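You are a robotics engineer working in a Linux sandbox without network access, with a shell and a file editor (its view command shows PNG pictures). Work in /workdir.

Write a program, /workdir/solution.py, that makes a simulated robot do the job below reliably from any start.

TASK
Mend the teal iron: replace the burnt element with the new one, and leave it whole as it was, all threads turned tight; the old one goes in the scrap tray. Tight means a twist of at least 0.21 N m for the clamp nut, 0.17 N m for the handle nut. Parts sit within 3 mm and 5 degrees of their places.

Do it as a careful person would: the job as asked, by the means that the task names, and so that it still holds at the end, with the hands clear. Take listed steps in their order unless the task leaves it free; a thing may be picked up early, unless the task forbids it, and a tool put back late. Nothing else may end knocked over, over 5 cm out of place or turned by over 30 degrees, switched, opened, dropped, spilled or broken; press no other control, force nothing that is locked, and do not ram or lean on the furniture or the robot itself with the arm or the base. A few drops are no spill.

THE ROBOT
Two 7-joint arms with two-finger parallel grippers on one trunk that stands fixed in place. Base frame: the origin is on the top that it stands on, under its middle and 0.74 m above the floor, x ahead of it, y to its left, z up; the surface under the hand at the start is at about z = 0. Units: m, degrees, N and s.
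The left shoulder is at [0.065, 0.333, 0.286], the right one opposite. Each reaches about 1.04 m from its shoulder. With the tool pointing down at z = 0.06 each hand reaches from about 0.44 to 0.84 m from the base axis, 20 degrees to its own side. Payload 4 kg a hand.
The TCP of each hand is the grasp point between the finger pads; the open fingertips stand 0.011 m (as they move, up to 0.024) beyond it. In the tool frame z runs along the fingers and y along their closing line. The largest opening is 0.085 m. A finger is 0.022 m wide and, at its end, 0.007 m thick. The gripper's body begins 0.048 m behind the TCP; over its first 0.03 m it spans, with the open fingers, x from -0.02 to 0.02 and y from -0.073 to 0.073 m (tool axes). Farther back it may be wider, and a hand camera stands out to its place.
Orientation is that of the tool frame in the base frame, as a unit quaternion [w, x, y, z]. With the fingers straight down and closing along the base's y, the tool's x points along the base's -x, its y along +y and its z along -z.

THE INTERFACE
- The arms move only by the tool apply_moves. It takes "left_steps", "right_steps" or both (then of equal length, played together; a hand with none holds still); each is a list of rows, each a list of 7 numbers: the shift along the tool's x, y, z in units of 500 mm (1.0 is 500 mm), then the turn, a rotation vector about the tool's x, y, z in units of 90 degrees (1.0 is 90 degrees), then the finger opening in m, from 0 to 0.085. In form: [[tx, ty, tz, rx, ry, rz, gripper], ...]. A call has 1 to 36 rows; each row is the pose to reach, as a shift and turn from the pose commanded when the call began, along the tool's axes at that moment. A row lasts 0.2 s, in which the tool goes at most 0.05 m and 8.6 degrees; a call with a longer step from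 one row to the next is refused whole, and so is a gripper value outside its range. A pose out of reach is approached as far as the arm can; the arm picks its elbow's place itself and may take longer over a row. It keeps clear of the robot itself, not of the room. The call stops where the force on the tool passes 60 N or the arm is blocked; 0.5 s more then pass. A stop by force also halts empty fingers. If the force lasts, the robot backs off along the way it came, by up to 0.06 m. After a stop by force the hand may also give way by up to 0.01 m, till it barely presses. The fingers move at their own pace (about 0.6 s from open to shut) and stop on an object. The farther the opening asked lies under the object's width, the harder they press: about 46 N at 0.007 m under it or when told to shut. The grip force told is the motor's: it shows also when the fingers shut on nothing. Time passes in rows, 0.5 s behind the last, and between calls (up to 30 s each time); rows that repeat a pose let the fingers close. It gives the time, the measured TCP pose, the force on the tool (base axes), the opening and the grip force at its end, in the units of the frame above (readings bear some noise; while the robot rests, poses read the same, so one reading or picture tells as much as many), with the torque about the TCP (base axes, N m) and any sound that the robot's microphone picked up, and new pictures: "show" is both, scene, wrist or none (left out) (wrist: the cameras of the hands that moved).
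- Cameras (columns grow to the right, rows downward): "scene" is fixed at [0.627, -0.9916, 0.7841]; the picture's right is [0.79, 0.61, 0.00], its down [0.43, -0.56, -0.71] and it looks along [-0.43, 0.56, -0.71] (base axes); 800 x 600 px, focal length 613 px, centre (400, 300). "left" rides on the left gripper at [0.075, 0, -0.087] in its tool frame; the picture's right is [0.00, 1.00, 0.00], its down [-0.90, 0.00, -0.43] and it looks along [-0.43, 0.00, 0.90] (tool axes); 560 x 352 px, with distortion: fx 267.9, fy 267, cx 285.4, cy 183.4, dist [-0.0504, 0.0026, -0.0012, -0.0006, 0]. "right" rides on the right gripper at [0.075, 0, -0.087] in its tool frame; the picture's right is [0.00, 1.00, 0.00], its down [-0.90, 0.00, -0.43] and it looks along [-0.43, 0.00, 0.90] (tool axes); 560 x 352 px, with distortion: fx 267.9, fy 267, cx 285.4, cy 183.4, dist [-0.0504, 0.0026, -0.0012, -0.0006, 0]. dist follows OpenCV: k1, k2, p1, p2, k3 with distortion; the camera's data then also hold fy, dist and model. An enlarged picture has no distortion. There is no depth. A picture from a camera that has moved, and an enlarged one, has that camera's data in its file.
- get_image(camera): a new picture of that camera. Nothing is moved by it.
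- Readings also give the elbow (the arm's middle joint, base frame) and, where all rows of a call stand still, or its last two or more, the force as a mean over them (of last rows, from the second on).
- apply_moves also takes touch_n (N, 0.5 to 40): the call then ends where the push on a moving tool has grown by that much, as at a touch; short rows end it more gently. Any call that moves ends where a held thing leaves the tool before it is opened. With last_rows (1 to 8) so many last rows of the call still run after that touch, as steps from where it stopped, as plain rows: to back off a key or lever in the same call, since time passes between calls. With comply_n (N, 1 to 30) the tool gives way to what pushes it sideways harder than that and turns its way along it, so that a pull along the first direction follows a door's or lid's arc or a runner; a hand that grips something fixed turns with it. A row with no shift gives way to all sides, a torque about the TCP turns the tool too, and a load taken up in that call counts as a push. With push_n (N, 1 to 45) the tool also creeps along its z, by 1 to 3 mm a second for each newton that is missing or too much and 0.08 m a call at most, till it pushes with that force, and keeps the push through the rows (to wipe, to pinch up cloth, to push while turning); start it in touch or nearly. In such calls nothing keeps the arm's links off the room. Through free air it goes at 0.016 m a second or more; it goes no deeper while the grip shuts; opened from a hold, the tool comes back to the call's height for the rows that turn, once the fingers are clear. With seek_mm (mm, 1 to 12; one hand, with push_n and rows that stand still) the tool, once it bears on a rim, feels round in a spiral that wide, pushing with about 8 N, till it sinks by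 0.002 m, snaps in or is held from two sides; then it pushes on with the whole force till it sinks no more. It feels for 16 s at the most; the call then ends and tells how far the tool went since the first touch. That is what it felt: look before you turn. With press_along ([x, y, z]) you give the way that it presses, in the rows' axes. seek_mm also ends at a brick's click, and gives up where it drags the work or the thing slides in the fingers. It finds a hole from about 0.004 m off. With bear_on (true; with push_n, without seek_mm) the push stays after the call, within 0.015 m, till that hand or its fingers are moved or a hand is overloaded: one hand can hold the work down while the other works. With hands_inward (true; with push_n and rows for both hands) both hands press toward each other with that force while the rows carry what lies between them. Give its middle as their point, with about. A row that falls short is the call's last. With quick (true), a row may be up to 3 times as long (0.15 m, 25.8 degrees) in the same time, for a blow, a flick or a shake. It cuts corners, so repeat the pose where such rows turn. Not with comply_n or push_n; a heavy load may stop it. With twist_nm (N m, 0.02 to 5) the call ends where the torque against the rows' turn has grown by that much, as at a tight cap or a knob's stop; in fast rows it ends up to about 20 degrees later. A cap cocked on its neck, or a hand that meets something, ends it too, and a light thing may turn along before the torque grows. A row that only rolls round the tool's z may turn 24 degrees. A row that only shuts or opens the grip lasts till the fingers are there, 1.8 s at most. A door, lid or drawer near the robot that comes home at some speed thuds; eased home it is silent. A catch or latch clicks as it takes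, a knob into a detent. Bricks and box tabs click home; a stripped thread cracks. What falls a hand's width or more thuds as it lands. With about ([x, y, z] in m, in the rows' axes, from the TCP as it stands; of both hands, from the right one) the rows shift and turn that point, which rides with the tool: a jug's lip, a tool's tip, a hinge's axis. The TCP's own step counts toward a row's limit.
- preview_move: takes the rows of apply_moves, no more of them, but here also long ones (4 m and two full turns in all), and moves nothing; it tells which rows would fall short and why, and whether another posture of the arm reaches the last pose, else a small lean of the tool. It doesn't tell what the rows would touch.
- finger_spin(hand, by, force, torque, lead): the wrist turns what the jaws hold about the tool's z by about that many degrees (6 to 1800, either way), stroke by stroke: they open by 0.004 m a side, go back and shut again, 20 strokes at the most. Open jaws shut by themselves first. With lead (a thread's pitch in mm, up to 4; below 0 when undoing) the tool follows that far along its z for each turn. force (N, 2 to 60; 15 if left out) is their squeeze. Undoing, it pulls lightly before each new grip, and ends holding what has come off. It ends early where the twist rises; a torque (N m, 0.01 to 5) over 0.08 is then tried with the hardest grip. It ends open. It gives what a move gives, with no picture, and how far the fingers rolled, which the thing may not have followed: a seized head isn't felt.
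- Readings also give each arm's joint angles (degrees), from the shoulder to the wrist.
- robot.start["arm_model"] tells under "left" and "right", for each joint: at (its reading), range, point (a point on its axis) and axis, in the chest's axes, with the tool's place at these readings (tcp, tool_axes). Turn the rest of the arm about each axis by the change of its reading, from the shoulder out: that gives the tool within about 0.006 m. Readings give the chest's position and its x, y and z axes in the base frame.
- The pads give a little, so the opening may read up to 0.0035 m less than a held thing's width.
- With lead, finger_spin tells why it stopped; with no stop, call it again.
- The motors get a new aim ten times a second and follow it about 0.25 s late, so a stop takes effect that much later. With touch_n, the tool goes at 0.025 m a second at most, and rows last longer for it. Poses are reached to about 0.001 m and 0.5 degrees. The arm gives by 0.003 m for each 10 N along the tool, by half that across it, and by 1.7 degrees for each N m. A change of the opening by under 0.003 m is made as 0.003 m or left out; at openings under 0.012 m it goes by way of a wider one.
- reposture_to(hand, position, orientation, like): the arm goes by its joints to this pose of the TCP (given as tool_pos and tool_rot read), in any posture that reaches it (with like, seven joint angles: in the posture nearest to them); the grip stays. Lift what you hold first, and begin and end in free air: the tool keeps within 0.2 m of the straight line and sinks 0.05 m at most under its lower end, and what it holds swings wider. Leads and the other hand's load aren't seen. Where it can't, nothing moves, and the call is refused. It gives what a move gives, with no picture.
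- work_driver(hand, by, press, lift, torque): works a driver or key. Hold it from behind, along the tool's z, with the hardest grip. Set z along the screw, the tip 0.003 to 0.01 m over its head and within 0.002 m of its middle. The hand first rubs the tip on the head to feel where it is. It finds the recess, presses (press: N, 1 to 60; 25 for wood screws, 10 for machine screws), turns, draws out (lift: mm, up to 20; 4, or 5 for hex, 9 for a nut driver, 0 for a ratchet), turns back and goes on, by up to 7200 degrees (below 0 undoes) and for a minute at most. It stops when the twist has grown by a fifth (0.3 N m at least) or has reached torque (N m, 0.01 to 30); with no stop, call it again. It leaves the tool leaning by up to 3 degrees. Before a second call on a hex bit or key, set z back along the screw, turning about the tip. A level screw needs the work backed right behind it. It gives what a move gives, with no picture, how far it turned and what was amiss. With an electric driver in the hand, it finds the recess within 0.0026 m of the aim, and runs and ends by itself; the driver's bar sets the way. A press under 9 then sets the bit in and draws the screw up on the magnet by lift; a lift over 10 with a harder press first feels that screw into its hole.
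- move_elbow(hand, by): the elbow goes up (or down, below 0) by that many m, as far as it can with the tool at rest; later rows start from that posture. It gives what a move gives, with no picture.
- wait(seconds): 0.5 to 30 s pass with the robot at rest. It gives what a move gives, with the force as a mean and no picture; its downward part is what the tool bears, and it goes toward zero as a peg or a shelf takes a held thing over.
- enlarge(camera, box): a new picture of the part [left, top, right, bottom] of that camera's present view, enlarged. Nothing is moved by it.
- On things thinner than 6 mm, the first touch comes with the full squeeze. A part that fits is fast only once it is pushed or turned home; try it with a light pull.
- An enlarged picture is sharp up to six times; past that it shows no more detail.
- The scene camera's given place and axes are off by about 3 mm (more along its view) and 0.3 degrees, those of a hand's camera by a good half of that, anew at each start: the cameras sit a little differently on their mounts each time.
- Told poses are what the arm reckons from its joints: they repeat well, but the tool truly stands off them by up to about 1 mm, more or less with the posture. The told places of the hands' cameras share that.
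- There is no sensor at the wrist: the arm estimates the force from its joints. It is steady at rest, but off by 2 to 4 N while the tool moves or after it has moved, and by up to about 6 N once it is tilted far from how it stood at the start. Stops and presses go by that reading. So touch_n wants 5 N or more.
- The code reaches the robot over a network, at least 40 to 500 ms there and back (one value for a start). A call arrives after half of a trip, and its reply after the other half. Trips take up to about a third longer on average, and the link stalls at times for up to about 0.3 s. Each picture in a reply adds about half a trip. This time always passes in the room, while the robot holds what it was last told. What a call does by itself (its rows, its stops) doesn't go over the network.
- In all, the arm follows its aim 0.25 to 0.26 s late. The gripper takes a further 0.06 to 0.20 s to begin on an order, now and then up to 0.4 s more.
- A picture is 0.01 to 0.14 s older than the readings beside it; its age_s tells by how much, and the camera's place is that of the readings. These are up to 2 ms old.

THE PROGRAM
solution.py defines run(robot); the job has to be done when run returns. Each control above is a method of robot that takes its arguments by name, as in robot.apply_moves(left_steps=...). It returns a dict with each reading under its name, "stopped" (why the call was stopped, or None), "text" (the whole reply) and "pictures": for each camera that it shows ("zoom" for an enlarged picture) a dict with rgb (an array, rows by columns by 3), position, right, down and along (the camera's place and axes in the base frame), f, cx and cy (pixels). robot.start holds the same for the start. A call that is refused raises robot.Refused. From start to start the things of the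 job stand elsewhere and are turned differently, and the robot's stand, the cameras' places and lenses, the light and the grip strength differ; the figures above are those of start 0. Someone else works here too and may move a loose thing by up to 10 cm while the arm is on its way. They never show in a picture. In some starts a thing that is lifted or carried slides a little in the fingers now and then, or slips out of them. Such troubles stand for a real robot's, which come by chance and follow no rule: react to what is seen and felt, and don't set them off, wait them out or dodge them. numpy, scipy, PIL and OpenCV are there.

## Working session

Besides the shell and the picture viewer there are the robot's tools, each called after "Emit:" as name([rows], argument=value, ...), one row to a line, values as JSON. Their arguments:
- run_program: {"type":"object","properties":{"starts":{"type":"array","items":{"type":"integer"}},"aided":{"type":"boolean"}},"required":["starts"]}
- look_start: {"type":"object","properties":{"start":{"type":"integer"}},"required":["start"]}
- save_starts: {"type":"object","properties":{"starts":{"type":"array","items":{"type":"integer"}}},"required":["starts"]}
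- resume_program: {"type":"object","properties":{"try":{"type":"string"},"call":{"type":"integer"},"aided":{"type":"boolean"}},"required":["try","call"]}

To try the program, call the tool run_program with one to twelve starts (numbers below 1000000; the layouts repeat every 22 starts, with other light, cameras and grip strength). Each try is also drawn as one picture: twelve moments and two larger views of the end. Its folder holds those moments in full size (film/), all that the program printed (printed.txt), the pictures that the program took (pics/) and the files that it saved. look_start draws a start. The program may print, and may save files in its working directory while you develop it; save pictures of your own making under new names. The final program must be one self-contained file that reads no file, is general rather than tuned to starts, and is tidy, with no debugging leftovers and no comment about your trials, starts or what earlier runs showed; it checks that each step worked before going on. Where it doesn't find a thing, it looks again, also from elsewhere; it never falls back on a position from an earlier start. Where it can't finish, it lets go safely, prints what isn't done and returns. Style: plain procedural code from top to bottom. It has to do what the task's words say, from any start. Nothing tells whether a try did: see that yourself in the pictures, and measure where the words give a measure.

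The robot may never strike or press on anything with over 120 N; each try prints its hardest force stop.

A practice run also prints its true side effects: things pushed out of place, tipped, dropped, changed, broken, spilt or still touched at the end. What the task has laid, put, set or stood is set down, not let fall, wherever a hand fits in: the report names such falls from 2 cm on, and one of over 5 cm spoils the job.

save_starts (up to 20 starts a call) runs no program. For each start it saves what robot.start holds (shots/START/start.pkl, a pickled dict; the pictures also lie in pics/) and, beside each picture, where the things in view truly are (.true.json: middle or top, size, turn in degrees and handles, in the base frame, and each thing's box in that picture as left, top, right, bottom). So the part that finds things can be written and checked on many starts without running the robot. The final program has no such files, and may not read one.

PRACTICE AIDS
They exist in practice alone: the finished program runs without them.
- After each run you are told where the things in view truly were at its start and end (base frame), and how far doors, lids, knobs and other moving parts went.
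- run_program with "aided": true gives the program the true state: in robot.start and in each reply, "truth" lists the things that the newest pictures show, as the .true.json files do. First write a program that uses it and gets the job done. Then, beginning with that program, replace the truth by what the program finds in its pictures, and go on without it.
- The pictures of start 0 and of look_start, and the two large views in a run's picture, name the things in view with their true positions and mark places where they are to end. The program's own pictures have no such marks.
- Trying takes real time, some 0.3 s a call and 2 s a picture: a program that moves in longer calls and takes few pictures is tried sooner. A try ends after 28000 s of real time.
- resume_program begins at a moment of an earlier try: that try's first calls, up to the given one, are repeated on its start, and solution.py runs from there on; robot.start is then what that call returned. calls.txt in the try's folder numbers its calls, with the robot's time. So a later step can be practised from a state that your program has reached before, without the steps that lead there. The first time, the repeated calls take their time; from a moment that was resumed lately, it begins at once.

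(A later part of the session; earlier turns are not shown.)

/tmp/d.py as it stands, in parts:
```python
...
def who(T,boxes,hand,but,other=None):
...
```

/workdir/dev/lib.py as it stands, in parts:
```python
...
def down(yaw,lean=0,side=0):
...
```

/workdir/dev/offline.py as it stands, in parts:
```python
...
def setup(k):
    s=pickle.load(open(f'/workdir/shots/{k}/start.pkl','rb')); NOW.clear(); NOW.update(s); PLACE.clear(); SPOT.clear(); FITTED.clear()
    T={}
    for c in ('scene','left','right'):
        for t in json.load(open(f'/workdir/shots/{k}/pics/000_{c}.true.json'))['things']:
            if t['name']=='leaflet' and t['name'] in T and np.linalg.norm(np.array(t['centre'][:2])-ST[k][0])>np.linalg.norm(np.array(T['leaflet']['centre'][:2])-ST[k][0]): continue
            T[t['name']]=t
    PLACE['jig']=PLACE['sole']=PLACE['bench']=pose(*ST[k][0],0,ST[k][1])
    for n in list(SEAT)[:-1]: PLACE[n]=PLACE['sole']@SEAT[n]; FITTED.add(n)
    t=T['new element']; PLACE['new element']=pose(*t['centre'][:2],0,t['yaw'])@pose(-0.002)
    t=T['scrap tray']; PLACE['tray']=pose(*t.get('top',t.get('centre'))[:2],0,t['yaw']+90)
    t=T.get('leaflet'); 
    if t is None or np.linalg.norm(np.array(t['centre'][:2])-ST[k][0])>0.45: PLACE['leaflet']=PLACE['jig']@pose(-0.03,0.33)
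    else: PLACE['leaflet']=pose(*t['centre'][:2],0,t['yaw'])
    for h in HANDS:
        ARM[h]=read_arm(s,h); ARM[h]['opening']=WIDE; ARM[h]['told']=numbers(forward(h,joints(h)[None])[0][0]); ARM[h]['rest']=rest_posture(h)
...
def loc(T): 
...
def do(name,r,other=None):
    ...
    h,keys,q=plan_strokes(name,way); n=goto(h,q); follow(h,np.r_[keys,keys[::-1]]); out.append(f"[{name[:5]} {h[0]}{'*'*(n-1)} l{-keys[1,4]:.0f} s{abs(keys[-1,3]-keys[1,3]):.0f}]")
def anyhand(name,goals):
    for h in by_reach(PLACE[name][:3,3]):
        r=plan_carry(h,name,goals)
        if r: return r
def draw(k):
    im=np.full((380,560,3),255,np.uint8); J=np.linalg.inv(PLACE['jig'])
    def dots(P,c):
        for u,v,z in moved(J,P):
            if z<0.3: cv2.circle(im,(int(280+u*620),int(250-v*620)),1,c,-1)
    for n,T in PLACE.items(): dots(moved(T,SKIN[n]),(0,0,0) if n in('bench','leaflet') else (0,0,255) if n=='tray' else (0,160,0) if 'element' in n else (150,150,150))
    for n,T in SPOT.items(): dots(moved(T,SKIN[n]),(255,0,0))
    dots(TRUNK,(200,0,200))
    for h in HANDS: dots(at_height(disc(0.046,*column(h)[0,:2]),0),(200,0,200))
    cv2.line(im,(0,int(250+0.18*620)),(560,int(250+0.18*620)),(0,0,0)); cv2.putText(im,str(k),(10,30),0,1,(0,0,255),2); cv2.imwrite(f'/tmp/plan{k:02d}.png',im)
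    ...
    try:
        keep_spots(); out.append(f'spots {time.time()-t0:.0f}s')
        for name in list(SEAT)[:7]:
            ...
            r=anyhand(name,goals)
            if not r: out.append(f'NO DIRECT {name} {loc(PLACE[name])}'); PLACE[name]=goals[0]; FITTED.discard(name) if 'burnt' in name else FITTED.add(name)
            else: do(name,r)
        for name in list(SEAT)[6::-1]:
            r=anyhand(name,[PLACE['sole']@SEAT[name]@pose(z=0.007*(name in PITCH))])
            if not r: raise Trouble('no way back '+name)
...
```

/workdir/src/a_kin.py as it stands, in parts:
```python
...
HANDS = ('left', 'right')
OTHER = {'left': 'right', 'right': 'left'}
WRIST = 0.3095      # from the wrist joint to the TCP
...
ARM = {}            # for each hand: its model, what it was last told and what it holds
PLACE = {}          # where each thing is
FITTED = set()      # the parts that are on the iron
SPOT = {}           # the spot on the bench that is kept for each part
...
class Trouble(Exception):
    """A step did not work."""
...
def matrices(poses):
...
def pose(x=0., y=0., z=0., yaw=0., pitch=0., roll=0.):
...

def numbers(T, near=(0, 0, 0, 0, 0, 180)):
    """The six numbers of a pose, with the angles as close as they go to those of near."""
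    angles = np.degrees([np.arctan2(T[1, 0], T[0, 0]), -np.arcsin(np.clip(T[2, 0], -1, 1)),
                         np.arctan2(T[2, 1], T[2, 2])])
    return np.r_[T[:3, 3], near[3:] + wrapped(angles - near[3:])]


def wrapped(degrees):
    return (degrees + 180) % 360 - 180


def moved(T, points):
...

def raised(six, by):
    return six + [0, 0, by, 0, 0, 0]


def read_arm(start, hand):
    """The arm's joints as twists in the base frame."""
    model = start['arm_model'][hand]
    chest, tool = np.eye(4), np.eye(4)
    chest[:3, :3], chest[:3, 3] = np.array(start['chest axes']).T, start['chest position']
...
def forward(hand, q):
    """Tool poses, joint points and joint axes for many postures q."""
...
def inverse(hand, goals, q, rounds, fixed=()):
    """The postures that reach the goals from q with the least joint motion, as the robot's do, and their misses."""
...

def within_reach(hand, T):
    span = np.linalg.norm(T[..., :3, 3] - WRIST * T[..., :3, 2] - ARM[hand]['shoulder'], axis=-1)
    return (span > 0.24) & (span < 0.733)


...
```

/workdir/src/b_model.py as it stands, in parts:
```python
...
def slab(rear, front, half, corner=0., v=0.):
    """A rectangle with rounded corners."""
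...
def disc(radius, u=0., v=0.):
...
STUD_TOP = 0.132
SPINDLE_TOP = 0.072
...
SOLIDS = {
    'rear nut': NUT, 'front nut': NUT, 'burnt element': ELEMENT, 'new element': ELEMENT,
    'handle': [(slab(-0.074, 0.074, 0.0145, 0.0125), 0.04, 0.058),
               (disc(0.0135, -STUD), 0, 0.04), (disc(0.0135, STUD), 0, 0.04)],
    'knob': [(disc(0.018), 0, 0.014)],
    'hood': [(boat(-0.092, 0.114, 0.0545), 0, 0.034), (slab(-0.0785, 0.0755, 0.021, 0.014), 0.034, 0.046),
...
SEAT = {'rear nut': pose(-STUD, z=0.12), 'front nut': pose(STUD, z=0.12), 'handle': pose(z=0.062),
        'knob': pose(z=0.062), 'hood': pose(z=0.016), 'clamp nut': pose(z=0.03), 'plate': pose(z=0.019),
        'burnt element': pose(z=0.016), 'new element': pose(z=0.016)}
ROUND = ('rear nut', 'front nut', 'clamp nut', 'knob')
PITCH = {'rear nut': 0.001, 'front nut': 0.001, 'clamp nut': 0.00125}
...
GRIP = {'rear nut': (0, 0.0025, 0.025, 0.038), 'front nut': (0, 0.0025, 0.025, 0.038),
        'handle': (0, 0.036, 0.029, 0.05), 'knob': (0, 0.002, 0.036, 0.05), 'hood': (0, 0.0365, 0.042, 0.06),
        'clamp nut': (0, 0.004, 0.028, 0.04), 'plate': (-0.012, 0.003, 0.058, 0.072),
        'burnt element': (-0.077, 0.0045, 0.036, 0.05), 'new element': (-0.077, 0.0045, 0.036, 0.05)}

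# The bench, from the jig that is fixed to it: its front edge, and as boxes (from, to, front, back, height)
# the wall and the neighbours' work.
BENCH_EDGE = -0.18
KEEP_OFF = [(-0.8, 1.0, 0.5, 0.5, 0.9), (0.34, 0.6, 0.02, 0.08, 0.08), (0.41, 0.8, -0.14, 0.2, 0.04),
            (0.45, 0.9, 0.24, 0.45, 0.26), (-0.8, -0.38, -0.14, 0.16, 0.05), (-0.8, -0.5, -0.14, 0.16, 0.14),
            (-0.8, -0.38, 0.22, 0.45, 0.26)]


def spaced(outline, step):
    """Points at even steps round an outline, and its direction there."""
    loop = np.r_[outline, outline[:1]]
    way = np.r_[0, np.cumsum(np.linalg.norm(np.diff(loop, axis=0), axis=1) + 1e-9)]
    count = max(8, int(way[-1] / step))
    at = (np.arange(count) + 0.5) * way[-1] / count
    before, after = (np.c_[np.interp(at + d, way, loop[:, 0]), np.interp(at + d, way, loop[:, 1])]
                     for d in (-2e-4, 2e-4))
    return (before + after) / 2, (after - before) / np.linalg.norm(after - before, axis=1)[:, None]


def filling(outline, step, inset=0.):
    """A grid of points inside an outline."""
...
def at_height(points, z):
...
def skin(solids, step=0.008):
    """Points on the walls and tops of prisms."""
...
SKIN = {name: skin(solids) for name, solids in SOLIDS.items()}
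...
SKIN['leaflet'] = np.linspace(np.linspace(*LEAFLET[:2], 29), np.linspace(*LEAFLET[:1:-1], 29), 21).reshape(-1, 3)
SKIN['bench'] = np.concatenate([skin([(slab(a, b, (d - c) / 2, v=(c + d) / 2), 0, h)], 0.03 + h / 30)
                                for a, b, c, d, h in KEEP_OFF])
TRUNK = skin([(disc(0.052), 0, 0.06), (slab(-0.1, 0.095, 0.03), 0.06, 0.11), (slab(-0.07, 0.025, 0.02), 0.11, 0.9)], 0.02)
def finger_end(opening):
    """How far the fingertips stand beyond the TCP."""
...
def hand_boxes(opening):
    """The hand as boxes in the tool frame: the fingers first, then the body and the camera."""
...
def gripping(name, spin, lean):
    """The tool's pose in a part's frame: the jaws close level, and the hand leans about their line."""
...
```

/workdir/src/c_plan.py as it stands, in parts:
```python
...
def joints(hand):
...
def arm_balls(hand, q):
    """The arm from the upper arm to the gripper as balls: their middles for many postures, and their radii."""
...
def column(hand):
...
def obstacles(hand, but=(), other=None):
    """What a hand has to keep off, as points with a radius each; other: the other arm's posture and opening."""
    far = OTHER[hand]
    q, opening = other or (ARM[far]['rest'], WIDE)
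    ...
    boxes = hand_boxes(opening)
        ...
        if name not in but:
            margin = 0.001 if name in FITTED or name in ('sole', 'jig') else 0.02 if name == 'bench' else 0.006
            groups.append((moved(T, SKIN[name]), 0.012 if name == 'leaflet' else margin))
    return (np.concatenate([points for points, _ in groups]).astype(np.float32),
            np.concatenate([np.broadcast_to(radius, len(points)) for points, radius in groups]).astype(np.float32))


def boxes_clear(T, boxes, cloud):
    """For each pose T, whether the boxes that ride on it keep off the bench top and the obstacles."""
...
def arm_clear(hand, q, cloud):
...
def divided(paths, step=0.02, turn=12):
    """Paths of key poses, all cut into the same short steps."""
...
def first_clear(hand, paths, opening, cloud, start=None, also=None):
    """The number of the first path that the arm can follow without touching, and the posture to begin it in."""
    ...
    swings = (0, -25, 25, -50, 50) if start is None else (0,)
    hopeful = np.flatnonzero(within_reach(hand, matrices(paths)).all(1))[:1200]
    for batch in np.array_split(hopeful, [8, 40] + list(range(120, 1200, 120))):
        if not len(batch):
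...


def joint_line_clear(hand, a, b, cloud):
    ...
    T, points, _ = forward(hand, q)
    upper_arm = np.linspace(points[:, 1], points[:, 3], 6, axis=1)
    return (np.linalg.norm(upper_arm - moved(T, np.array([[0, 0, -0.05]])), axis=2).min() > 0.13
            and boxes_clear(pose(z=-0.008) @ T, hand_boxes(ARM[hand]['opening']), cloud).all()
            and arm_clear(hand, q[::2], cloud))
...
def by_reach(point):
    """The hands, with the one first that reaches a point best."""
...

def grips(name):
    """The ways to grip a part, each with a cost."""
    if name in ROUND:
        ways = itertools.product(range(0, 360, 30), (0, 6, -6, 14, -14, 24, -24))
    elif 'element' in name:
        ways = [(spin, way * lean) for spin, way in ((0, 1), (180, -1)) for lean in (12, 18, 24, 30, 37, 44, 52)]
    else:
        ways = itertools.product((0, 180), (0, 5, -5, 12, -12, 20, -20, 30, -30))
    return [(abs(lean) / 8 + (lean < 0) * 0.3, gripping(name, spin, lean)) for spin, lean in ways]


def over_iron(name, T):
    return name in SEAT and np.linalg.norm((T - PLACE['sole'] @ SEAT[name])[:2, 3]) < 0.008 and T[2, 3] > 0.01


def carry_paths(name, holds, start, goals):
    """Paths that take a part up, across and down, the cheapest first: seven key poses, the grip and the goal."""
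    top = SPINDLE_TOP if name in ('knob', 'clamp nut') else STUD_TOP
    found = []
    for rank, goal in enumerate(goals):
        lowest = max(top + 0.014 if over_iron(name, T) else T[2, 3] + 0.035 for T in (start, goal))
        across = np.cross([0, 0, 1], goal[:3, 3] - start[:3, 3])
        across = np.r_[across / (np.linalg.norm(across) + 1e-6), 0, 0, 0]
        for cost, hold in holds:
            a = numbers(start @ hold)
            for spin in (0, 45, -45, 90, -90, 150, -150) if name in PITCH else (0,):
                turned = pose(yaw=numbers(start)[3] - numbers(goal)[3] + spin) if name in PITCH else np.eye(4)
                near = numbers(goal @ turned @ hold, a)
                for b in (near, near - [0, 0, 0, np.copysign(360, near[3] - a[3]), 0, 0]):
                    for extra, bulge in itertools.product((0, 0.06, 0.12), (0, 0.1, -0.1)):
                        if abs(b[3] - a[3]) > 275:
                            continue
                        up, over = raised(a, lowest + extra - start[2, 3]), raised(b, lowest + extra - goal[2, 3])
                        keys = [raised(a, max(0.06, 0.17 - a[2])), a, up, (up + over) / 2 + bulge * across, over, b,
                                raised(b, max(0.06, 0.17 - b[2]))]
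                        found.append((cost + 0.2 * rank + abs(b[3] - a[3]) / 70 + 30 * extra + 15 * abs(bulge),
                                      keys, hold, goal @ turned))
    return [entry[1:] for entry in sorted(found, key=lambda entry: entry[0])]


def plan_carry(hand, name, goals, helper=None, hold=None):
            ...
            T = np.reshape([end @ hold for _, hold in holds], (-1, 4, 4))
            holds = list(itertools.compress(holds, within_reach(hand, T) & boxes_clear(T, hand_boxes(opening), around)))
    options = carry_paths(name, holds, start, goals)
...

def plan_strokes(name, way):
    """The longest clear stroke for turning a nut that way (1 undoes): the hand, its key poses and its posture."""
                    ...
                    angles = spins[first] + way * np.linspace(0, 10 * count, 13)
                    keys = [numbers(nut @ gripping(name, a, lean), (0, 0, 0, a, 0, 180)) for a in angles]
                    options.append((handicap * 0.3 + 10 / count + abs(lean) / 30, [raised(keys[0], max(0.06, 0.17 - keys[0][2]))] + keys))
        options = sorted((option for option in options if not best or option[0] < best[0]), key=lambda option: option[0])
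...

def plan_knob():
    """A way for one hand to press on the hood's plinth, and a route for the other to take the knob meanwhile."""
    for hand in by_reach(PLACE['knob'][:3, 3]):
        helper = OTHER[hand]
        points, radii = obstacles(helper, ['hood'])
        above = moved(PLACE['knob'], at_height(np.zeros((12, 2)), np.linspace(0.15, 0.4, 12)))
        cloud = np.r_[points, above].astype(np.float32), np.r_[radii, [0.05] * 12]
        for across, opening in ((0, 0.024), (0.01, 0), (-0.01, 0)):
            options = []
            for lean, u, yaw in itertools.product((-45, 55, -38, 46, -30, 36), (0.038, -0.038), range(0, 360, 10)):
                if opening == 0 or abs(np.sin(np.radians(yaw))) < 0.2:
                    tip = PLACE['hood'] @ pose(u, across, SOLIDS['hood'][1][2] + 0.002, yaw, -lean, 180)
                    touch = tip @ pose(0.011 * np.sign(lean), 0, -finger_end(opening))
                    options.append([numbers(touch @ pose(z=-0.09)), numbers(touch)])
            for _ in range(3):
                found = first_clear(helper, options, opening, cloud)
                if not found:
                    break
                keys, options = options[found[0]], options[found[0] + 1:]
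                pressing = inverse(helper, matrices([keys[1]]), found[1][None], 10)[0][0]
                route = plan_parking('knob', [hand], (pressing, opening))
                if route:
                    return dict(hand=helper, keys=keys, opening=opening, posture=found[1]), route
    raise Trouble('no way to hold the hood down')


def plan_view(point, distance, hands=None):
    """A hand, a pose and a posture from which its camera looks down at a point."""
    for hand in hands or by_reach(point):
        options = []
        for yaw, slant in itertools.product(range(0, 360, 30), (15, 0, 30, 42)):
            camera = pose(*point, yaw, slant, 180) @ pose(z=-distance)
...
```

```bash
cd /workdir; cat /tmp/h.py - > /tmp/d.py <<'E'
setup(0)
for n in ('rear nut','front nut','handle'): PLACE.pop(n)
cloud=obstacles('left',['hood'])
for u,v,z,op in ((0.038,0,0.046,0.024),(0.034,-0.008,0.046,0.012),(0.03,-0.015,0.046,0),(0.036,-0.017,0.046,0),(0.02,-0.03,0.034,0),(0,-0.033,0.034,0)):
  for lean in (-45,-30,45,60):
    o=[]
    for yaw in range(-100,30,10):
        tip = PLACE['hood'] @ pose(u, v, z + 0.002, yaw+180*(lean>0), -lean, 180)
        touch = tip @ pose(0.011 * np.sign(lean), 0, -finger_end(op))
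        keys=[numbers(touch @ pose(z=-0.06)), numbers(touch)]
        T=matrices(np.linspace(*keys,4))
        if not within_reach('left',T).all(): o.append('r'); continue
        w=who(T,hand_boxes(op),'left',['hood'])
        o.append(w[0][:2] if w else 'OK' if first_clear('left',[keys],op,cloud) else 'arm')
    print(u,v,op,lean,*[x.ljust(3) for x in o])
setup(4)
for n in list(SEAT)[:8]: PLACE.pop(n)
for c,hold in grips('new element')[:3]:
    T=np.array([PLACE['new element']@hold,PLACE['sole']@SEAT['new element']@hold]); print(within_reach('right',T),who(T[:1],hand_boxes(0.05),'right',['new element']),who(T[1:],hand_boxes(0.05),'right',['new element']))
E
python3 /tmp/d.py
```

```text
0.038 0 0.024 -45 r   r   r   r   r   r   kn  so  so  so  ro  so  so 
0.038 0 0.024 -30 r   r   r   r   r   r   r   kn  kn  so  ro  so  so 
0.038 0 0.024 45 r   r   r   r   r   r   so  so  so  so  ro  so  so 
0.038 0 0.024 60 r   r   r   r   r   so  so  so  so  ro  ro  ro  so 
0.034 -0.008 0.012 -45 r   r   r   r   r   r   so  so  so  so  so  so  so 
0.034 -0.008 0.012 -30 r   r   r   r   r   r   r   kn  kn  kn  so  so  so 
0.034 -0.008 0.012 45 r   r   r   r   r   r   so  so  so  so  so  so  so 
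0.034 -0.008 0.012 60 r   r   r   r   r   so  so  so  so  so  so  so  so 
0.03 -0.015 0 -45 r   r   r   r   r   r   so  so  so  so  so  so  so 
0.03 -0.015 0 -30 r   r   r   r   r   r   r   r   kn  kn  kn  so  so 
0.03 -0.015 0 45 r   r   r   r   r   r   so  so  so  so  so  so  so 
0.03 -0.015 0 60 r   r   r   r   r   r   OK  OK  so  so  so  so  so 
0.036 -0.017 0 -45 r   r   r   r   r   r   OK  so  so  so  so  so  so 
0.036 -0.017 0 -30 r   r   r   r   r   r   r   so  so  so  so  so  so 
0.036 -0.017 0 45 r   r   r   r   r   r   OK  so  so  so  so  so  so 
0.036 -0.017 0 60 r   r   r   r   r   OK  OK  OK  so  so  so  so  so 
0.02 -0.03 0 -45 r   r   r   r   r   r   OK  OK  OK  so  so  so  so 
0.02 -0.03 0 -30 r   r   r   r   r   r   r   r   so  so  so  so  so 
0.02 -0.03 0 45 r   r   r   r   r   r   OK  OK  OK  so  so  so  so 
0.02 -0.03 0 60 r   r   r   r   r   r   OK  OK  OK  OK  so  so  so 
0 -0.033 0 -45 r   r   r   r   r   r   r   so  so  kn  kn  so  so 
0 -0.033 0 -30 r   r   r   r   r   r   r   r   r   r   kn  kn  kn 
0 -0.033 0 45 r   r   r   r   r   r   r   so  so  kn  kn  so  so 
0 -0.033 0 60 r   r   r   r   r   r   OK  OK  OK  so  kn  so  so 
[ True  True] ['bench2'] []
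[ True  True] ['bench2'] []
[ True  True] ['bench2'] []
```

```bash
cd /workdir; python3 - <<'E'
s=open('src/a_kin.py').read()
a=s.index("def numbers"); b=s.index("def wrapped")
s=s[:a]+'''def numbers(T, near=(0, 0, 0, 0, 0, 180)):
    """The six numbers of poses, with the angles as close as they go to those of near."""
    near = np.asarray(near, float)[..., 3:]
    angles = np.degrees(np.stack([np.arctan2(T[..., 1, 0], T[..., 0, 0]), -np.arcsin(np.clip(T[..., 2, 0], -1, 1)),
                                  np.arctan2(T[..., 2, 1], T[..., 2, 2])], -1))
    return np.concatenate([T[..., :3, 3], near + wrapped(angles - near)], -1)


'''+s[b:]
s=s.replace('''def raised(six, by):
    return six + [0, 0, by, 0, 0, 0]
''','''def raised(six, by):
    return six + np.multiply.outer(by, [0, 0, 1, 0, 0, 0])


def hovering(six):
    """The pose above a grip from which the hand looks and comes down."""
    return raised(six, np.maximum(0.06, 0.17 - six[..., 2]))
''')
s=s.replace('''def within_reach(hand, T):
    span = np.linalg.norm(T[..., :3, 3] - WRIST * T[..., :3, 2] - ARM[hand]['shoulder'], axis=-1)
    return (span > 0.24) & (span < 0.733)
''','''def within_reach(hand, T, spare=0.):
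    span = np.linalg.norm(T[..., :3, 3] - WRIST * T[..., :3, 2] - ARM[hand]['shoulder'], axis=-1)
    return (span > 0.24 + spare) & (span < 0.732 - spare)
''')
open('src/a_kin.py','w').write(s)

s=open('src/b_model.py').read()
a=s.index("# The bench, from the jig"); b=s.index("def spaced")
s=s[:a]+'''# The bench, from the jig that is fixed to it: its front edge, and as boxes (from, to, front, back, height)
# the neighbours' work, and the wall with their leaflets.
BENCH_EDGE = -0.18
KITS = [(0.335, 0.52, 0.025, 0.065, 0.082), (0.405, 0.52, -0.12, 0, 0.042), (-0.5, -0.365, -0.13, 0.16, 0.075)]
BACKDROP = [(-0.8, 1.0, 0.5, 0.5, 0.9), (0.47, 0.9, 0.26, 0.45, 0.26), (-0.8, -0.4, 0.24, 0.45, 0.26),
            (-0.8, -0.52, -0.12, 0.16, 0.14), (0.54, 0.9, -0.12, 0.2, 0.07)]


'''+s[b:]
a=s.index("SKIN['bench']"); b=s.index("TRUNK =")
s=s[:a]+'''SKIN['kits'] = skin([(slab(a, b, (d - c) / 2, v=(c + d) / 2), 0, h) for a, b, c, d, h in KITS], 0.014)
SKIN['backdrop'] = skin([(slab(a, b, (d - c) / 2, v=(c + d) / 2), 0, h) for a, b, c, d, h in BACKDROP], 0.055)
MARGIN = {'sole': 0.001, 'jig': 0.001, 'leaflet': 0.012, 'kits': 0.008, 'backdrop': 0.035}
'''+s[b:]
open('src/b_model.py','w').write(s)

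s=open('src/c_plan.py').read()
s=s.replace('''            margin = 0.001 if name in FITTED or name in ('sole', 'jig') else 0.02 if name == 'bench' else 0.006
            groups.append((moved(T, SKIN[name]), 0.012 if name == 'leaflet' else margin))
''','''            groups.append((moved(T, SKIN[name]), MARGIN.get(name, 0.001 if name in FITTED else 0.006)))
''')
s=s.replace("all(1))[:1200]","all(1))[:600]").replace("[8, 40] + list(range(120, 1200, 120))","[8, 40, 120, 240, 360, 480]")
a=s.index("def grips(name)"); b=s.index("def plan_strokes")
s=s[:a]+'''def grips(name):
    """The ways to grip a part, and what each costs."""
    if name in ROUND:
        ways = list(itertools.product(range(0, 360, 30), (0, 6, -6, 14, -14, 24, -24)))
    elif 'element' in name:
        ways = [(spin, way * lean) for spin, way in ((0, 1), (180, -1)) for lean in (12, 18, 24, 30, 37, 44, 52)]
    else:
        ways = list(itertools.product((0, 180), (0, 5, -5, 12, -12, 20, -20, 30, -30)))
    return np.array([gripping(name, *way) for way in ways]), np.array([abs(lean) / 8 + 0.3 * (lean < 0) for _, lean in ways])


def over_iron(name, T):
    return np.linalg.norm((T - PLACE['sole'] @ SEAT[name])[:2, 3]) < 0.008 and T[2, 3] > 0.01


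def can_grip(hand, name, T, cloud):
    """Whether the hand can come down to each of the poses T, with its fingers open for that part."""
    fine = within_reach(hand, T) & within_reach(hand, matrices(hovering(numbers(T))))
    for height in (0, 0.03, 0.06):
        fine[fine] = boxes_clear(pose(z=height) @ T[fine], hand_boxes(GRIP[name][3]), cloud)
    return fine


def plan_carry(hand, name, goals, helper=None, hold=None):
    """A clear route that takes a part up, across and down to one of the goals; given a hold, from where it is held.

    The route's key poses are: above the part, at it, lifted, half way, over the goal, at it, and above it."""
    cloud, told = obstacles(hand, [name]), ARM[hand]['told']
    if hold is None:
        start = PLACE[name]
        holds, costs = grips(name)
        fine = can_grip(hand, name, start @ holds, obstacles(hand, [name], helper))
        holds, costs = holds[fine], costs[fine] + np.abs(wrapped(numbers(start @ holds[fine])[:, 3] - told[3])) / 150
    else:
        start, holds, costs = matrices(told) @ np.linalg.inv(hold), hold[None], np.zeros(1)
    if name in PITCH:
        goals = [pose(*goal[:3, 3], numbers(start)[3] + spin) for goal in goals for spin in (0, 45, -45, 90, -90, 150, -150)]
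    goals = np.array(goals)
    grip_of, goal_of = np.nonzero(can_grip(hand, name, (goals @ holds[:, None]).reshape(-1, 4, 4), cloud).reshape(-1, len(goals)))
    if not len(grip_of):
        return None
    top = SPINDLE_TOP if name in ('knob', 'clamp nut') else STUD_TOP
    lowest = np.array([max(top + 0.014 if over_iron(name, T) else T[2, 3] + 0.035 for T in (start, goal)) for goal in goals])
    pair, long_way, extra, bulge = np.array(list(itertools.product(
        range(len(grip_of)), (0, 1), (0, 0.06, 0.12), (0, 0.04, -0.04, 0.1, -0.1)))).T
    grip_of, goal_of = grip_of[pair.astype(int)], goal_of[pair.astype(int)]
    a = numbers(start @ holds[grip_of], told)
    b = numbers(goals[goal_of] @ holds[grip_of], a)
    b[:, 3] -= long_way * np.copysign(360, b[:, 3] - a[:, 3])
    lifted = raised(a, lowest[goal_of] + extra - start[2, 3])
    over = raised(b, lowest[goal_of] + extra - goals[goal_of, 2, 3])
    aside = (b - a)[:, [1, 0]] * [-1, 1]
    half_way = (lifted + over) / 2
    half_way[:, :2] += bulge[:, None] * aside / (np.linalg.norm(aside, axis=1)[:, None] + 1e-6)
    paths = np.stack([hovering(a), a, lifted, half_way, over, b, hovering(b)], 1)
    turn = np.abs(b[:, 3] - a[:, 3])
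    costs = costs[grip_of] + turn / 70 + 30 * extra + 15 * np.abs(bulge)
    order = [k for k in np.argsort(costs) if turn[k] < 275]
    body = np.array([[[*outline.min(0), bottom], [*outline.max(0), top]] for outline, bottom, top in SOLIDS[name]])

    def part_clear(number):
        T = matrices(divided(paths[order[number], None, 2:5])[0]) @ np.linalg.inv(holds[grip_of[order[number]]])
        on_bench = moved(np.linalg.inv(PLACE['jig']), T[:, :3, 3])[:, 1].min() > BENCH_EDGE
        return on_bench and boxes_clear(T, body + [[-0.004], [0.004]], cloud).all()

    if hold is None:
        found = first_clear(hand, paths[order], GRIP[name][3], cloud, also=part_clear)
    else:
        found = first_clear(hand, paths[order, 1:], GRIP[name][3], cloud, joints(hand), part_clear)
    if not found:
        return None
    k = order[found[0]]
    return dict(hand=hand, posture=found[1], keys=paths[k], hold=holds[grip_of[k]], goal=goals[goal_of[k]], cost=costs[k])


def plan_move(name, goals):
    """The better hand's route that brings a part to one of the goals."""
    routes = []
    for handicap, hand in enumerate(by_reach(PLACE['sole'][:3, 3])):
        if not routes or routes[0]['cost'] > 2:
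            route = plan_carry(hand, name, goals)
            if route:
                routes.append(dict(route, cost=route['cost'] + handicap))
    return min(routes, key=lambda route: route['cost'], default=None)


def free_spots(name, yaws):
    """Free places on the bench for a part, and what each costs."""
    taken = [moved(T, SKIN[other]) for other, T in [*PLACE.items(), *SPOT.items()] if other != name]
    taken += [moved(PLACE['tray'], at_height(filling(SOLIDS['tray'][0][0], 0.015), 0)), TRUNK]
    taken += [at_height(filling(disc(0.056, *column(hand)[0, :2]), 0.015), 0) for hand in HANDS]
    taken.append(moved(PLACE['leaflet'], at_height(filling(slab(-0.21, 0.21, 0.2, v=0.11), 0.02), 0)))
    tree = cKDTree(np.concatenate(taken)[:, :2])
    along, _, _, opening = GRIP[name]
    fingers = disc(opening / 2 + 0.004)[::4] if name in ROUND else slab(along - 0.011, along + 0.011, opening / 2)[::10]
    room = at_height(np.concatenate([spaced(outline, 0.015)[0] for outline, _, _ in SOLIDS[name]] + [fingers]), 0)
    grid = np.array([(u, v, 0, yaw, 0, 0) for u in np.arange(-0.34, 0.34, 0.01)
                     for v in np.arange(BENCH_EDGE + 0.03, 0.36, 0.01) for yaw in yaws])
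    grid = grid[tree.query((PLACE['jig'] @ matrices(grid))[:, :2, 3])[0] > 0.02]
    spots = PLACE['jig'] @ matrices(grid)
    gap = tree.query(moved(spots, room)[..., :2], distance_upper_bound=0.04)[0].min(1)
    edge = moved(matrices(grid), room)[..., 1].min(1) - BENCH_EDGE
    posts = cKDTree([[0, 0]] + [column(hand)[0, :2] for hand in HANDS]).query(spots[:, :2, 3])[0]
    in_line = np.abs(grid[:, 1]) < 0.06
    cost = (np.hypot(grid[:, 0], grid[:, 1]) - 4 * np.minimum(gap, 0.03) - 2 * np.minimum(edge, 0.06)
            - 3 * np.minimum(posts, 0.13) + 0.06 * in_line + np.abs(wrapped(grid[:, 3])) / 1500)
    free = (gap > 0.009) & (edge > -0.022)
    return spots[free], cost[free]


def plan_parking(name, hands=None, helper=None):
    """A route to a free spot for a part: to the one kept for it, if that is still free."""
    spots, cost = free_spots(name, (0,) if name in ROUND else range(0, 360, 30))
    if name in SPOT:
        cost -= np.linalg.norm(spots[:, :3, 3] - SPOT[name][:3, 3], axis=1) < 0.005
    for hand in hands or by_reach(PLACE[name][:3, 3]):
        holds, costs = grips(name)
        fine = can_grip(hand, name, PLACE[name] @ holds, obstacles(hand, [name], helper))
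        T = spots[:, None] @ holds[fine]
        reached = within_reach(hand, T, 0.004) & within_reach(hand, pose(z=0.14) @ T, 0.004)
        total = cost + np.where(reached, costs[fine] / 10, np.inf).min(1, initial=np.inf)
        left = spots[[k for k in np.argsort(total) if total[k] < np.inf]]
        for _ in range(15):
            if len(left):
                route = plan_carry(hand, name, [left[0]], helper)
                if route:
                    return route
                left = left[np.abs(left - left[0]).max((1, 2)) > 0.025]
    return None


def keep_spots():
    """Share out the bench before anything is laid on it, the largest part first."""
    for name in ('hood', 'plate', 'handle', 'knob', 'clamp nut', 'front nut', 'rear nut'):
        above = {other: PLACE.pop(other) for other in list(SEAT)[:list(SEAT).index(name)]}
        route = plan_parking(name)
        PLACE.update(above)
        if not route:
            raise Trouble('no spot to lay the %s' % name)
        SPOT[name] = route['goal']


'''+s[b:]
s=s.replace("[raised(keys[0], max(0.06, 0.17 - keys[0][2]))] + keys","[hovering(keys[0])] + keys")
s=s.replace('''                    keys = [numbers(nut @ gripping(name, a, lean), (0, 0, 0, a, 0, 180)) for a in angles]
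''','''                    turns = np.outer(angles, [0, 0, 0, 1, 0, 0]) + [0, 0, 0, 0, 0, 180]
                    keys = list(numbers(nut @ matrices(turns * [0, 0, 0, 1, 0, 0]) @ gripping(name, 0, lean), turns))
''')
a=s.index("def plan_knob"); b=s.index("def plan_view")
s=s[:a]+'''def plan_knob():
    """A way for one hand to press on the hood, and a route for the other to take the knob meanwhile."""
    deck, plinth = SOLIDS['hood'][0][2], SOLIDS['hood'][1][2]
    for hand in by_reach(PLACE['knob'][:3, 3]):
        helper, alone = OTHER[hand], plan_parking('knob', [hand])
        if not alone:
            continue
        points, radii = obstacles(helper)
        middles, sizes = arm_balls(hand, np.r_[[alone['posture']], inverse(hand, matrices([alone['keys'][1]]), alone['posture'][None], 10)[0]])
        cloud = np.r_[points, middles[0], middles[1]].astype(np.float32), np.r_[radii, sizes, sizes]
        for spots, opening in (([(0.038, 0, plinth), (-0.038, 0, plinth)], 0.024),
                               ([(u, v, deck) for u in (0.022, -0.022) for v in (0.034, -0.034)], 0)):
            options = []
            for lean, (u, v, z), yaw in itertools.product((-45, 55, 45, 62, -36), spots, range(0, 360, 10)):
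                if opening == 0 or yaw % 180 == 0:
                    tip = PLACE['hood'] @ pose(u, v, z + 0.003, yaw, -lean, 180)
                    touch = tip @ pose(0.011 * np.sign(lean), 0, -finger_end(opening))
                    options.append([numbers(touch @ pose(z=-0.09)), numbers(touch)])
            for _ in range(4):
                found = first_clear(helper, options, opening, cloud)
                if not found:
                    break
                keys, options = options[found[0]], options[found[0] + 1:]
                pressing = inverse(helper, matrices([keys[1]]), found[1][None], 10)[0][0]
                route = plan_parking('knob', [hand], (pressing, opening))
                if route and arm_clear(hand, route['posture'][None], obstacles(hand, other=(pressing, opening))):
                    return dict(hand=helper, keys=keys, opening=opening, posture=found[1]), route
    raise Trouble('no way to hold the hood down')


'''+s[b:]
open('src/c_plan.py','w').write(s)
s=open('dev/offline.py').read()
s=s.replace("PLACE['bench']=","PLACE['kits']=PLACE['backdrop']=").replace("('bench','leaflet')","('kits','backdrop','leaflet')")
a=s.index("def anyhand"); b=s.index("def draw"); s=s[:a]+"anyhand=plan_move\n"+s[b:]
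open('dev/offline.py','w').write(s)
E
export OMP_NUM_THREADS=1 OPENBLAS_NUM_THREADS=1; (timeout 570 python3 dev/offline.py 4 0 6 10  > /tmp/o1 2>&1 &  timeout 570 python3 dev/offline.py 2 18 12 > /tmp/o2 2>&1; wait); cat /tmp/o1 /tmp/o2
```

```text
4 ((0.4893, -0.2775), 135) 17s spots 5s [rear  r l-0 s240] rear nu:r l-0 t0 z0.15(-0.16,-0.09,0) [front r l-0 s240] front n:r l-0 t0 z0.15(0.17,0.12,0) handle:r l-0 t0 z0.15(0.00,-0.13,0) <hold l (0.05,0.00,0) l-45 o0.024> knob:r l-0 t0 z0.09b(0.19,0.06,0) hood:r l-0 t0 z0.15(0.03,0.16,0) [clamp r l-0 s120] clamp n:r** l-0 t0 z0.09(0.17,-0.09,0) plate:r l-0 t0 z0.15(-0.19,0.13,0) burnt e:r l-18 t-99 z0.15(-0.26,-0.04,-99) new ele:r l12 t202 z0.15 plate:r l-0 t0 z0.15 clamp n:r l-0 t0 z0.09 [clamp r l-0 s120] hood:r l-0 t0 z0.15 knob:r l-0 t0 z0.09b handle:r l-0 t0 z0.15 front n:r l-0 t0 z0.15 [front r l-0 s240] rear nu:r l-0 t0 z0.15 [rear  r l-0 s240]
0 ((0.15, -0.542), 90) 11s spots 4s [rear  r l-0 s240] rear nu:r l-0 t0 z0.15(-0.26,0.21,0) [front r l-0 s240] front n:r l-0 t0 z0.15(-0.31,-0.08,0) handle:r l-0 t0 z0.15(-0.23,0.14,0) FAILED no free way for the left arm [20.  0.  0. 85.  0. 95.  0.] [ 83.  67.  50.  54. -94.  70. -89.]
6 ((0.15, -0.542), 90) 10s spots 4s [rear  r l-0 s240] rear nu:r l-0 t0 z0.15(-0.15,0.19,0) [front r l-0 s240] front n:r l6 t0 z0.15(0.13,-0.13,0) handle:r l-0 t0 z0.15(-0.23,-0.10,0) FAILED no free way for the left arm [20.  0.  0. 85.  0. 95.  0.] [ 83.  67.  50.  54. -94.  70. -89.]
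10 ((0.15, -0.542), 90) 10s spots 4s [rear  r l-0 s240] rear nu:r l6 t0 z0.15(0.13,-0.13,0) [front r l-0 s240] front n:r l-0 t0 z0.15(-0.16,-0.07,0) handle:r l-0 t0 z0.15b(-0.22,0.17,0) FAILED no free way for the left arm [20.  0.  0. 85.  0. 95.  0.] [ 83.  67.  50.  54. -94.  70. -89.]
2 ((0.2, -0.342), 90) 29s spots 11s [rear  r l-9 s120] rear nu:l l24 t0 z0.15b(0.13,0.20,0) [front l** l-0 s180] front n:l l-0 t-45 z0.15(0.17,0.01,-45) handle:l l-0 t0 z0.15(0.04,-0.12,0) <hold r (-0.04,0.00,-180) l-36 o0.024> knob:l l24 t0 z0.09(-0.09,-0.14,0) hood:l l-0 t0 z0.15(0.23,-0.14,0) [clamp l l-0 s100] clamp n:l l-0 t0 z0.15(0.33,-0.07,0) plate:l l5 t0 z0.15b(0.19,0.14,0) burnt e:r l-24 t-61 z0.15(-0.23,-0.02,-61) NO DIRECT new element (0.25,0.02,70) plate:l l-0 t0 z0.15b clamp n:l l-0 t0 z0.09b [clamp l l-0 s100] hood:l l-0 t0 z0.15 knob:l l24 t0 z0.09 handle:l l-0 t0 z0.15 front n:l l-0 t0 z0.15 [front l l-0 s180] rear nu:l** l24 t0 z0.15b [rear  r l4 s120]
18 ((0.2, -0.242), 90) 17s spots 6s [rear  l l-0 s180] rear nu:l l-24 t0 z0.15b(-0.01,0.12,0) [front l l-0 s240] front n:l l-6 t0 z0.15(0.16,0.10,0) handle:l l-0 t0 z0.15(-0.02,-0.13,0) <hold r (-0.05,0.00,0) l55 o0.024> knob:l l-6 t0 z0.09b(0.17,0.03,0) hood:l** l-0 t0 z0.15(0.19,-0.14,0) [clamp l l-0 s120] clamp n:l l-0 t0 z0.09b(0.19,-0.02,0) plate:l l-0 t0 z0.15b(0.09,0.15,0) burnt e:r l44 t104 z0.15b(-0.25,-0.03,104) NO DIRECT new element (0.29,0.01,93) plate:l l-0 t0 z0.15b clamp n:l l-0 t0 z0.09b [clamp l l-0 s120] hood:l l-0 t0 z0.15 knob:l l-0 t0 z0.09b handle:l l-0 t0 z0.15 front n:l l-6 t0 z0.15 [front l l-0 s240] rear nu:l** l-24 t0 z0.15b [rear  l l-0 s180]
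12 ((0.2, -0.292), 90) 19s spots 5s [rear  r l-9 s100] rear nu:l l14 t0 z0.15(-0.10,-0.12,0) [front l l-0 s240] front n:l l-0 t0 z0.15(0.33,-0.12,0) handle:l l-0 t0 z0.15(0.16,-0.11,0) <hold r (-0.05,-0.00,-180) l-45 o0.024> knob:l l-0 t0 z0.09b(0.27,-0.15,0) hood:l l-0 t-30 z0.15b(0.15,0.14,-30) [clamp l** l-0 s80] clamp n:l l-0 t0 z0.09b(0.17,0.02,0) plate:l l-0 t0 z0.15(0.00,-0.14,0) burnt e:r l-30 t73 z0.15b(-0.21,0.02,73) new ele:r l-30 t-120 z0.15 plate:l l-0 t0 z0.15 clamp n:l l-0 t0 z0.09b [clamp l l-0 s80] hood:l** l-0 t30 z0.15b knob:l l-0 t0 z0.09b handle:l l-0 t0 z0.15 front n:l l-0 t0 z0.15 [front l l-0 s240] rear nu:l l-14 t0 z0.15 [rear  l l-4 s100]
```

```bash
cd /workdir; python3 - <<'E'
s=open('src/c_plan.py').read()
s=s.replace('''    upper_arm = np.linspace(points[:, 1], points[:, 3], 6, axis=1)
''','''    upper_arm = np.linspace(points[:, 1], points[:, 3], 6, axis=1)
    T[:, 2, 3] -= 0.015 * np.sin(np.linspace(0, np.pi, len(T))) ** 2
''').replace("boxes_clear(pose(z=-0.008) @ T, hand_boxes","boxes_clear(T, hand_boxes")
a=s.index("        total = cost + np.where(reached"); b=s.index("def keep_spots")
s=s[:a]+'''        total = cost + np.where(reached, costs[fine] / 10, np.inf).min(1, initial=np.inf)
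        left, routes = [k for k in np.argsort(total) if total[k] < np.inf], []
        for _ in range(15):
            if left and all(total[left[0]] + 0.1 < route['cost'] for route in routes):
                route = plan_carry(hand, name, [spots[left[0]]], helper)
                if route:
                    routes.append(dict(route, cost=cost[left[0]] + route['cost'] / 10))
                left = [k for k in left if np.abs(spots[k] - spots[left[0]]).max() > 0.025]
        if routes:
            return min(routes, key=lambda route: route['cost'])
    return None


def plan_staging(name, goals):
    """A route to a spot from which some hand can bring a part to one of the goals."""
    spots, cost = free_spots(name, range(0, 360, 20))
    holds, costs = grips(name)
    for end in ([PLACE[name]], goals):
        reached = np.full(len(spots), np.inf)
        for hand, T in itertools.product(HANDS, end):
            fine = can_grip(hand, name, T @ holds, obstacles(hand, [name]))
            there = spots[:, None] @ holds[fine]
            good = within_reach(hand, there, 0.01) & within_reach(hand, pose(z=0.14) @ there, 0.004)
            reached = np.minimum(reached, np.where(good, costs[fine] / 50, np.inf).min(1, initial=np.inf))
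        cost = cost + reached
    left, now = [k for k in np.argsort(cost) if cost[k] < np.inf], PLACE[name]
    for _ in range(40):
        if left:
            PLACE[name] = spots[left[0]]
            onward = plan_move(name, goals)
            PLACE[name] = now
            route = onward and plan_move(name, [spots[left[0]]])
            if route:
                return route
            left = [k for k in left if np.abs(spots[k] - spots[left[0]]).max() > 0.03]
    return None


'''+s[b:]
s=s.replace('''    tree = cKDTree(np.concatenate(taken)[:, :2])
''','''    if name != 'new element' and 'new element' not in FITTED:
        taken.append(moved(PLACE['new element'], at_height(filling(slab(-0.125, -0.06, 0.04), 0.015), 0)))
    tree = cKDTree(np.concatenate(taken)[:, :2])
''')
open('src/c_plan.py','w').write(s)
s=open('dev/offline.py').read()
s=s.replace("        keep_spots();","""        off={n:PLACE.pop(n) for n in list(SEAT)[:8]}; g=[PLACE['sole']@SEAT['new element']]
        r=plan_move('new element',g); r2=None if r else plan_staging('new element',g); PLACE.update(off)
        if r2: out.append('STAGE'); do('new element',r2)
        elif not r: out.append('NO STAGING')
        keep_spots();""")
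s=s.replace("            if not r: out.append(f'NO DIRECT","""            if not r:
                r=plan_staging(name,goals)
                if r: out.append('LATE STAGE'); do(name,r); r=anyhand(name,goals)
            if not r: out.append(f'NO DIRECT""")
open('dev/offline.py','w').write(s)
E
export OMP_NUM_THREADS=1 OPENBLAS_NUM_THREADS=1; (timeout 570 python3 dev/offline.py 0 6 10 13 15 16 17 1 3 5 7 11 14 > /tmp/o1 2>&1 &  timeout 570 python3 dev/offline.py 2 8 9 18 12 19 20 21 4 > /tmp/o2 2>&1; wait); cat /tmp/o1 /tmp/o2 | sed -E 's/ z0\.[0-9]+//g; s/ l-?0 / /g; s/ t-?0([ (b]|$)/\1/g' | grep -oE '^[0-9]+ |[0-9]+s spots|STAGE.{30}|NO [A-Z]+.{25}|FAILED.*|[0-9]+s STAGE|<hold[^>]*>|\[clamp[^]]*\]|new ele:.{12}' | tr '\n' ' ' | sed -E 's/ ([0-9]+  )/\n\1/g'
```

```text
0  NO STAGING spots 5s [rear  r s240]  FAILED no free way for the left arm [20.  0.  0. 85.  0. 95.  0.] [ 83.  67.  50.  54. -94.  70. -89.]
6  32s STAGE new ele:r l-12 t-158 FAILED no free way for the left arm [20.  0.  0. 85.  0. 95.  0.] [  83.   69.   50.   65. -109.   74.  107.]
10  NO STAGING spots 18s [rear  r s240] FAILED no free way for the left arm [20.  0.  0. 85.  0. 95.  0.] [ 83.  67.  50.  54. -94.  70. -89.]
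13  NO STAGING spots 8s [rear  r s240]  FAILED no free way for the left arm [20.  0.  0. 85.  0. 95.  0.] [ 83.  67.  50.  54. -94.  70. -89.]
15  11s spots FAILED no free way for the left arm [20.  0.  0. 85.  0. 95.  0.] [ 83.  67.  50.  54. -94.  70. -89.]
16  NO STAGING spots 5s [rear  r s240]  FAILED no free way for the left arm [20.  0.  0. 85.  0. 95.  0.] [ 83.  67.  50.  54. -94.  70. -89.]
17  10s spots FAILED no free way for the left arm [20.  0.  0. 85.  0. 95.  0.] [ 83.  67.  50.  54. -94.  70. -89.]
1  14s spots <hold l (0.05,0.00,0) l-45 o0.024> [clamp r s120] new ele:r l12 t-27 p [clamp r s120]
3  14s spots <hold l (0.05,0.00,0) l-45 o0.024> [clamp r s120] new ele:r l-18 t-148 [clamp r s120]
5  13s spots <hold l (0.05,0.00,0) l-45 o0.024> [clamp r s120] STAGE burnt e:r l-18(0.04,-0.14,0)  new ele:r l-18 t-108 [clamp r s120]
7  NO STAGING spots 5s [rear  r s240]  <hold l (0.05,0.00,0) l-45 o0.024> [clamp r s120] NO DIRECT new element (0.26,-0.06, [clamp r s120]
11  NO STAGING spots 5s [rear  r s240]  <hold l (0.05,0.00,0) l-45 o0.024> [clamp r s120] NO DIRECT new element (0.23,-0.04, [clamp r s120]
14  15s spots <hold l (0.05,0.00,0) l-45 o0.024> [clamp r s120] new ele:r l12 t-72 p [clamp r s120]
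2  54s spots <hold r (-0.05,0.00,-180) l-45 o0.024> [clamp l s100] NO DIRECT new element (0.25,0.02,7 [clamp l s100] 
```

```bash
cd /workdir; cat /tmp/o2 | cut -c1-300; cat /tmp/h.py - > /tmp/d.py <<'E'
setup(0)
for n in ('rear nut','front nut','handle'): PLACE.pop(n)
for h in HANDS: NOW[h+'_joint angles']=np.degrees(ARM[h]['rest'])
ARM['left']['opening']=0
q=np.radians([83,67,50,54,-94,70,-89.]); c=obstacles('left')
Q=np.linspace(ARM['left']['rest'],q,14)
for x in Q[5:]:
    T=forward('left',x[None])[0]; print(loc(T[0]),T[0,2,3].round(3),who(T,hand_boxes(0),'left',[]),arm_clear('left',x[None],c))
for k in (7,11,0,2):
    setup(k)
    for n in list(SEAT)[:8]: PLACE.pop(n)
    print(k,loc(PLACE['new element']))
    for h in HANDS:
      o=[]
      for hold in grips('new element')[0]:
        T=np.array([PLACE['new element']@hold,PLACE['sole']@SEAT['new element']@hold]); r=within_reach(h,T)
        o.append('/'.join('r' if not r[i] else (who(T[i:i+1],hand_boxes(0.05),h,['new element']) or ['OK'])[0][:8] for i in (0,1)))
      print('  ',h,*o)
E
python3 /tmp/d.py
```

```text
2 ((0.2, -0.342), 90) 54s spots 39s [rear  r l-9 s120] rear nu:l l14 t0 z0.15(-0.06,-0.12,0) [front l l-0 s180] front n:l l-0 t0 z0.15(0.17,0.02,0) handle:l** l12 t0 z0.15b(0.19,0.14,0) <hold r (-0.05,0.00,-180) l-45 o0.024> knob:l l-0 t0 z0.09b(0.16,-0.11,0) hood:l l-0 t60 z0.15b(0.32,-0.09,60) [cl
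Traceback (most recent call last):
  File "/workdir/dev/offline.py", line 54, in <module>
    setup(k); out=[]; t0=time.time()
    ~~~~~^^^
  File "/workdir/dev/offline.py", line 16, in setup
    t=T['scrap tray']; PLACE['tray']=pose(*t.get('top',t.get('centre'))[:2],0,t['yaw']+90)
      ~^^^^^^^^^^^^^^
KeyError: 'scrap tray'
(0.48,-0.25,-82) 0.348 [] True
(0.42,-0.25,-76) 0.329 [] True
(0.37,-0.24,-70) 0.308 [] True
(0.31,-0.23,-64) 0.284 [] False
(0.26,-0.21,-57) 0.259 [] False
(0.21,-0.19,-50) 0.233 [] False
(0.16,-0.16,-43) 0.205 [] False
(0.12,-0.12,-36) 0.176 [] False
(0.08,-0.08,-30) 0.145 [] True
7 (0.26,-0.06,-170)
   left kits6/r kits6/r kits6/r kits6/r r/r r/r r/r kits6/r kits6/r kits6/r kits6/r r/r r/r r/r
   right kits6/OK kits6/OK kits6/OK kits6/OK kits2/OK kits2/OK kits2/OK kits6/sole8 kits6/OK kits6/OK kits6/OK kits5/OK kits5/OK kits2/OK
11 (0.23,-0.04,-173)
   left kits2/r kits2/r kits2/r kits2/r kits2/r r/r r/r kits5/r kits5/r kits5/r kits5/r kits5/r r/r r/r
   right kits2/OK kits2/OK kits2/OK kits2/OK kits2/OK kits2/OK kits1/OK kits5/sole8 kits5/OK kits5/OK kits5/OK kits5/OK kits5/OK kits4/OK
0 (0.27,-0.09,-42)
   left robot/ta/r r/r r/r r/r r/r r/r r/r robot/ta/r r/r r/r r/r r/r r/r r/r
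   right r/OK r/OK r/OK r/OK r/OK r/OK r/OK r/sole8 r/OK r/OK r/OK r/OK r/OK r/OK
2 (0.25,0.02,70)
   left OK/r OK/r OK/r OK/r OK/r OK/r OK/r OK/r OK/r OK/r OK/r OK/r OK/r robot/ta/r
   right OK/r OK/r OK/OK OK/OK OK/OK OK/OK OK/OK OK/r OK/r OK/OK OK/OK OK/OK OK/OK robot/ta/OK
```

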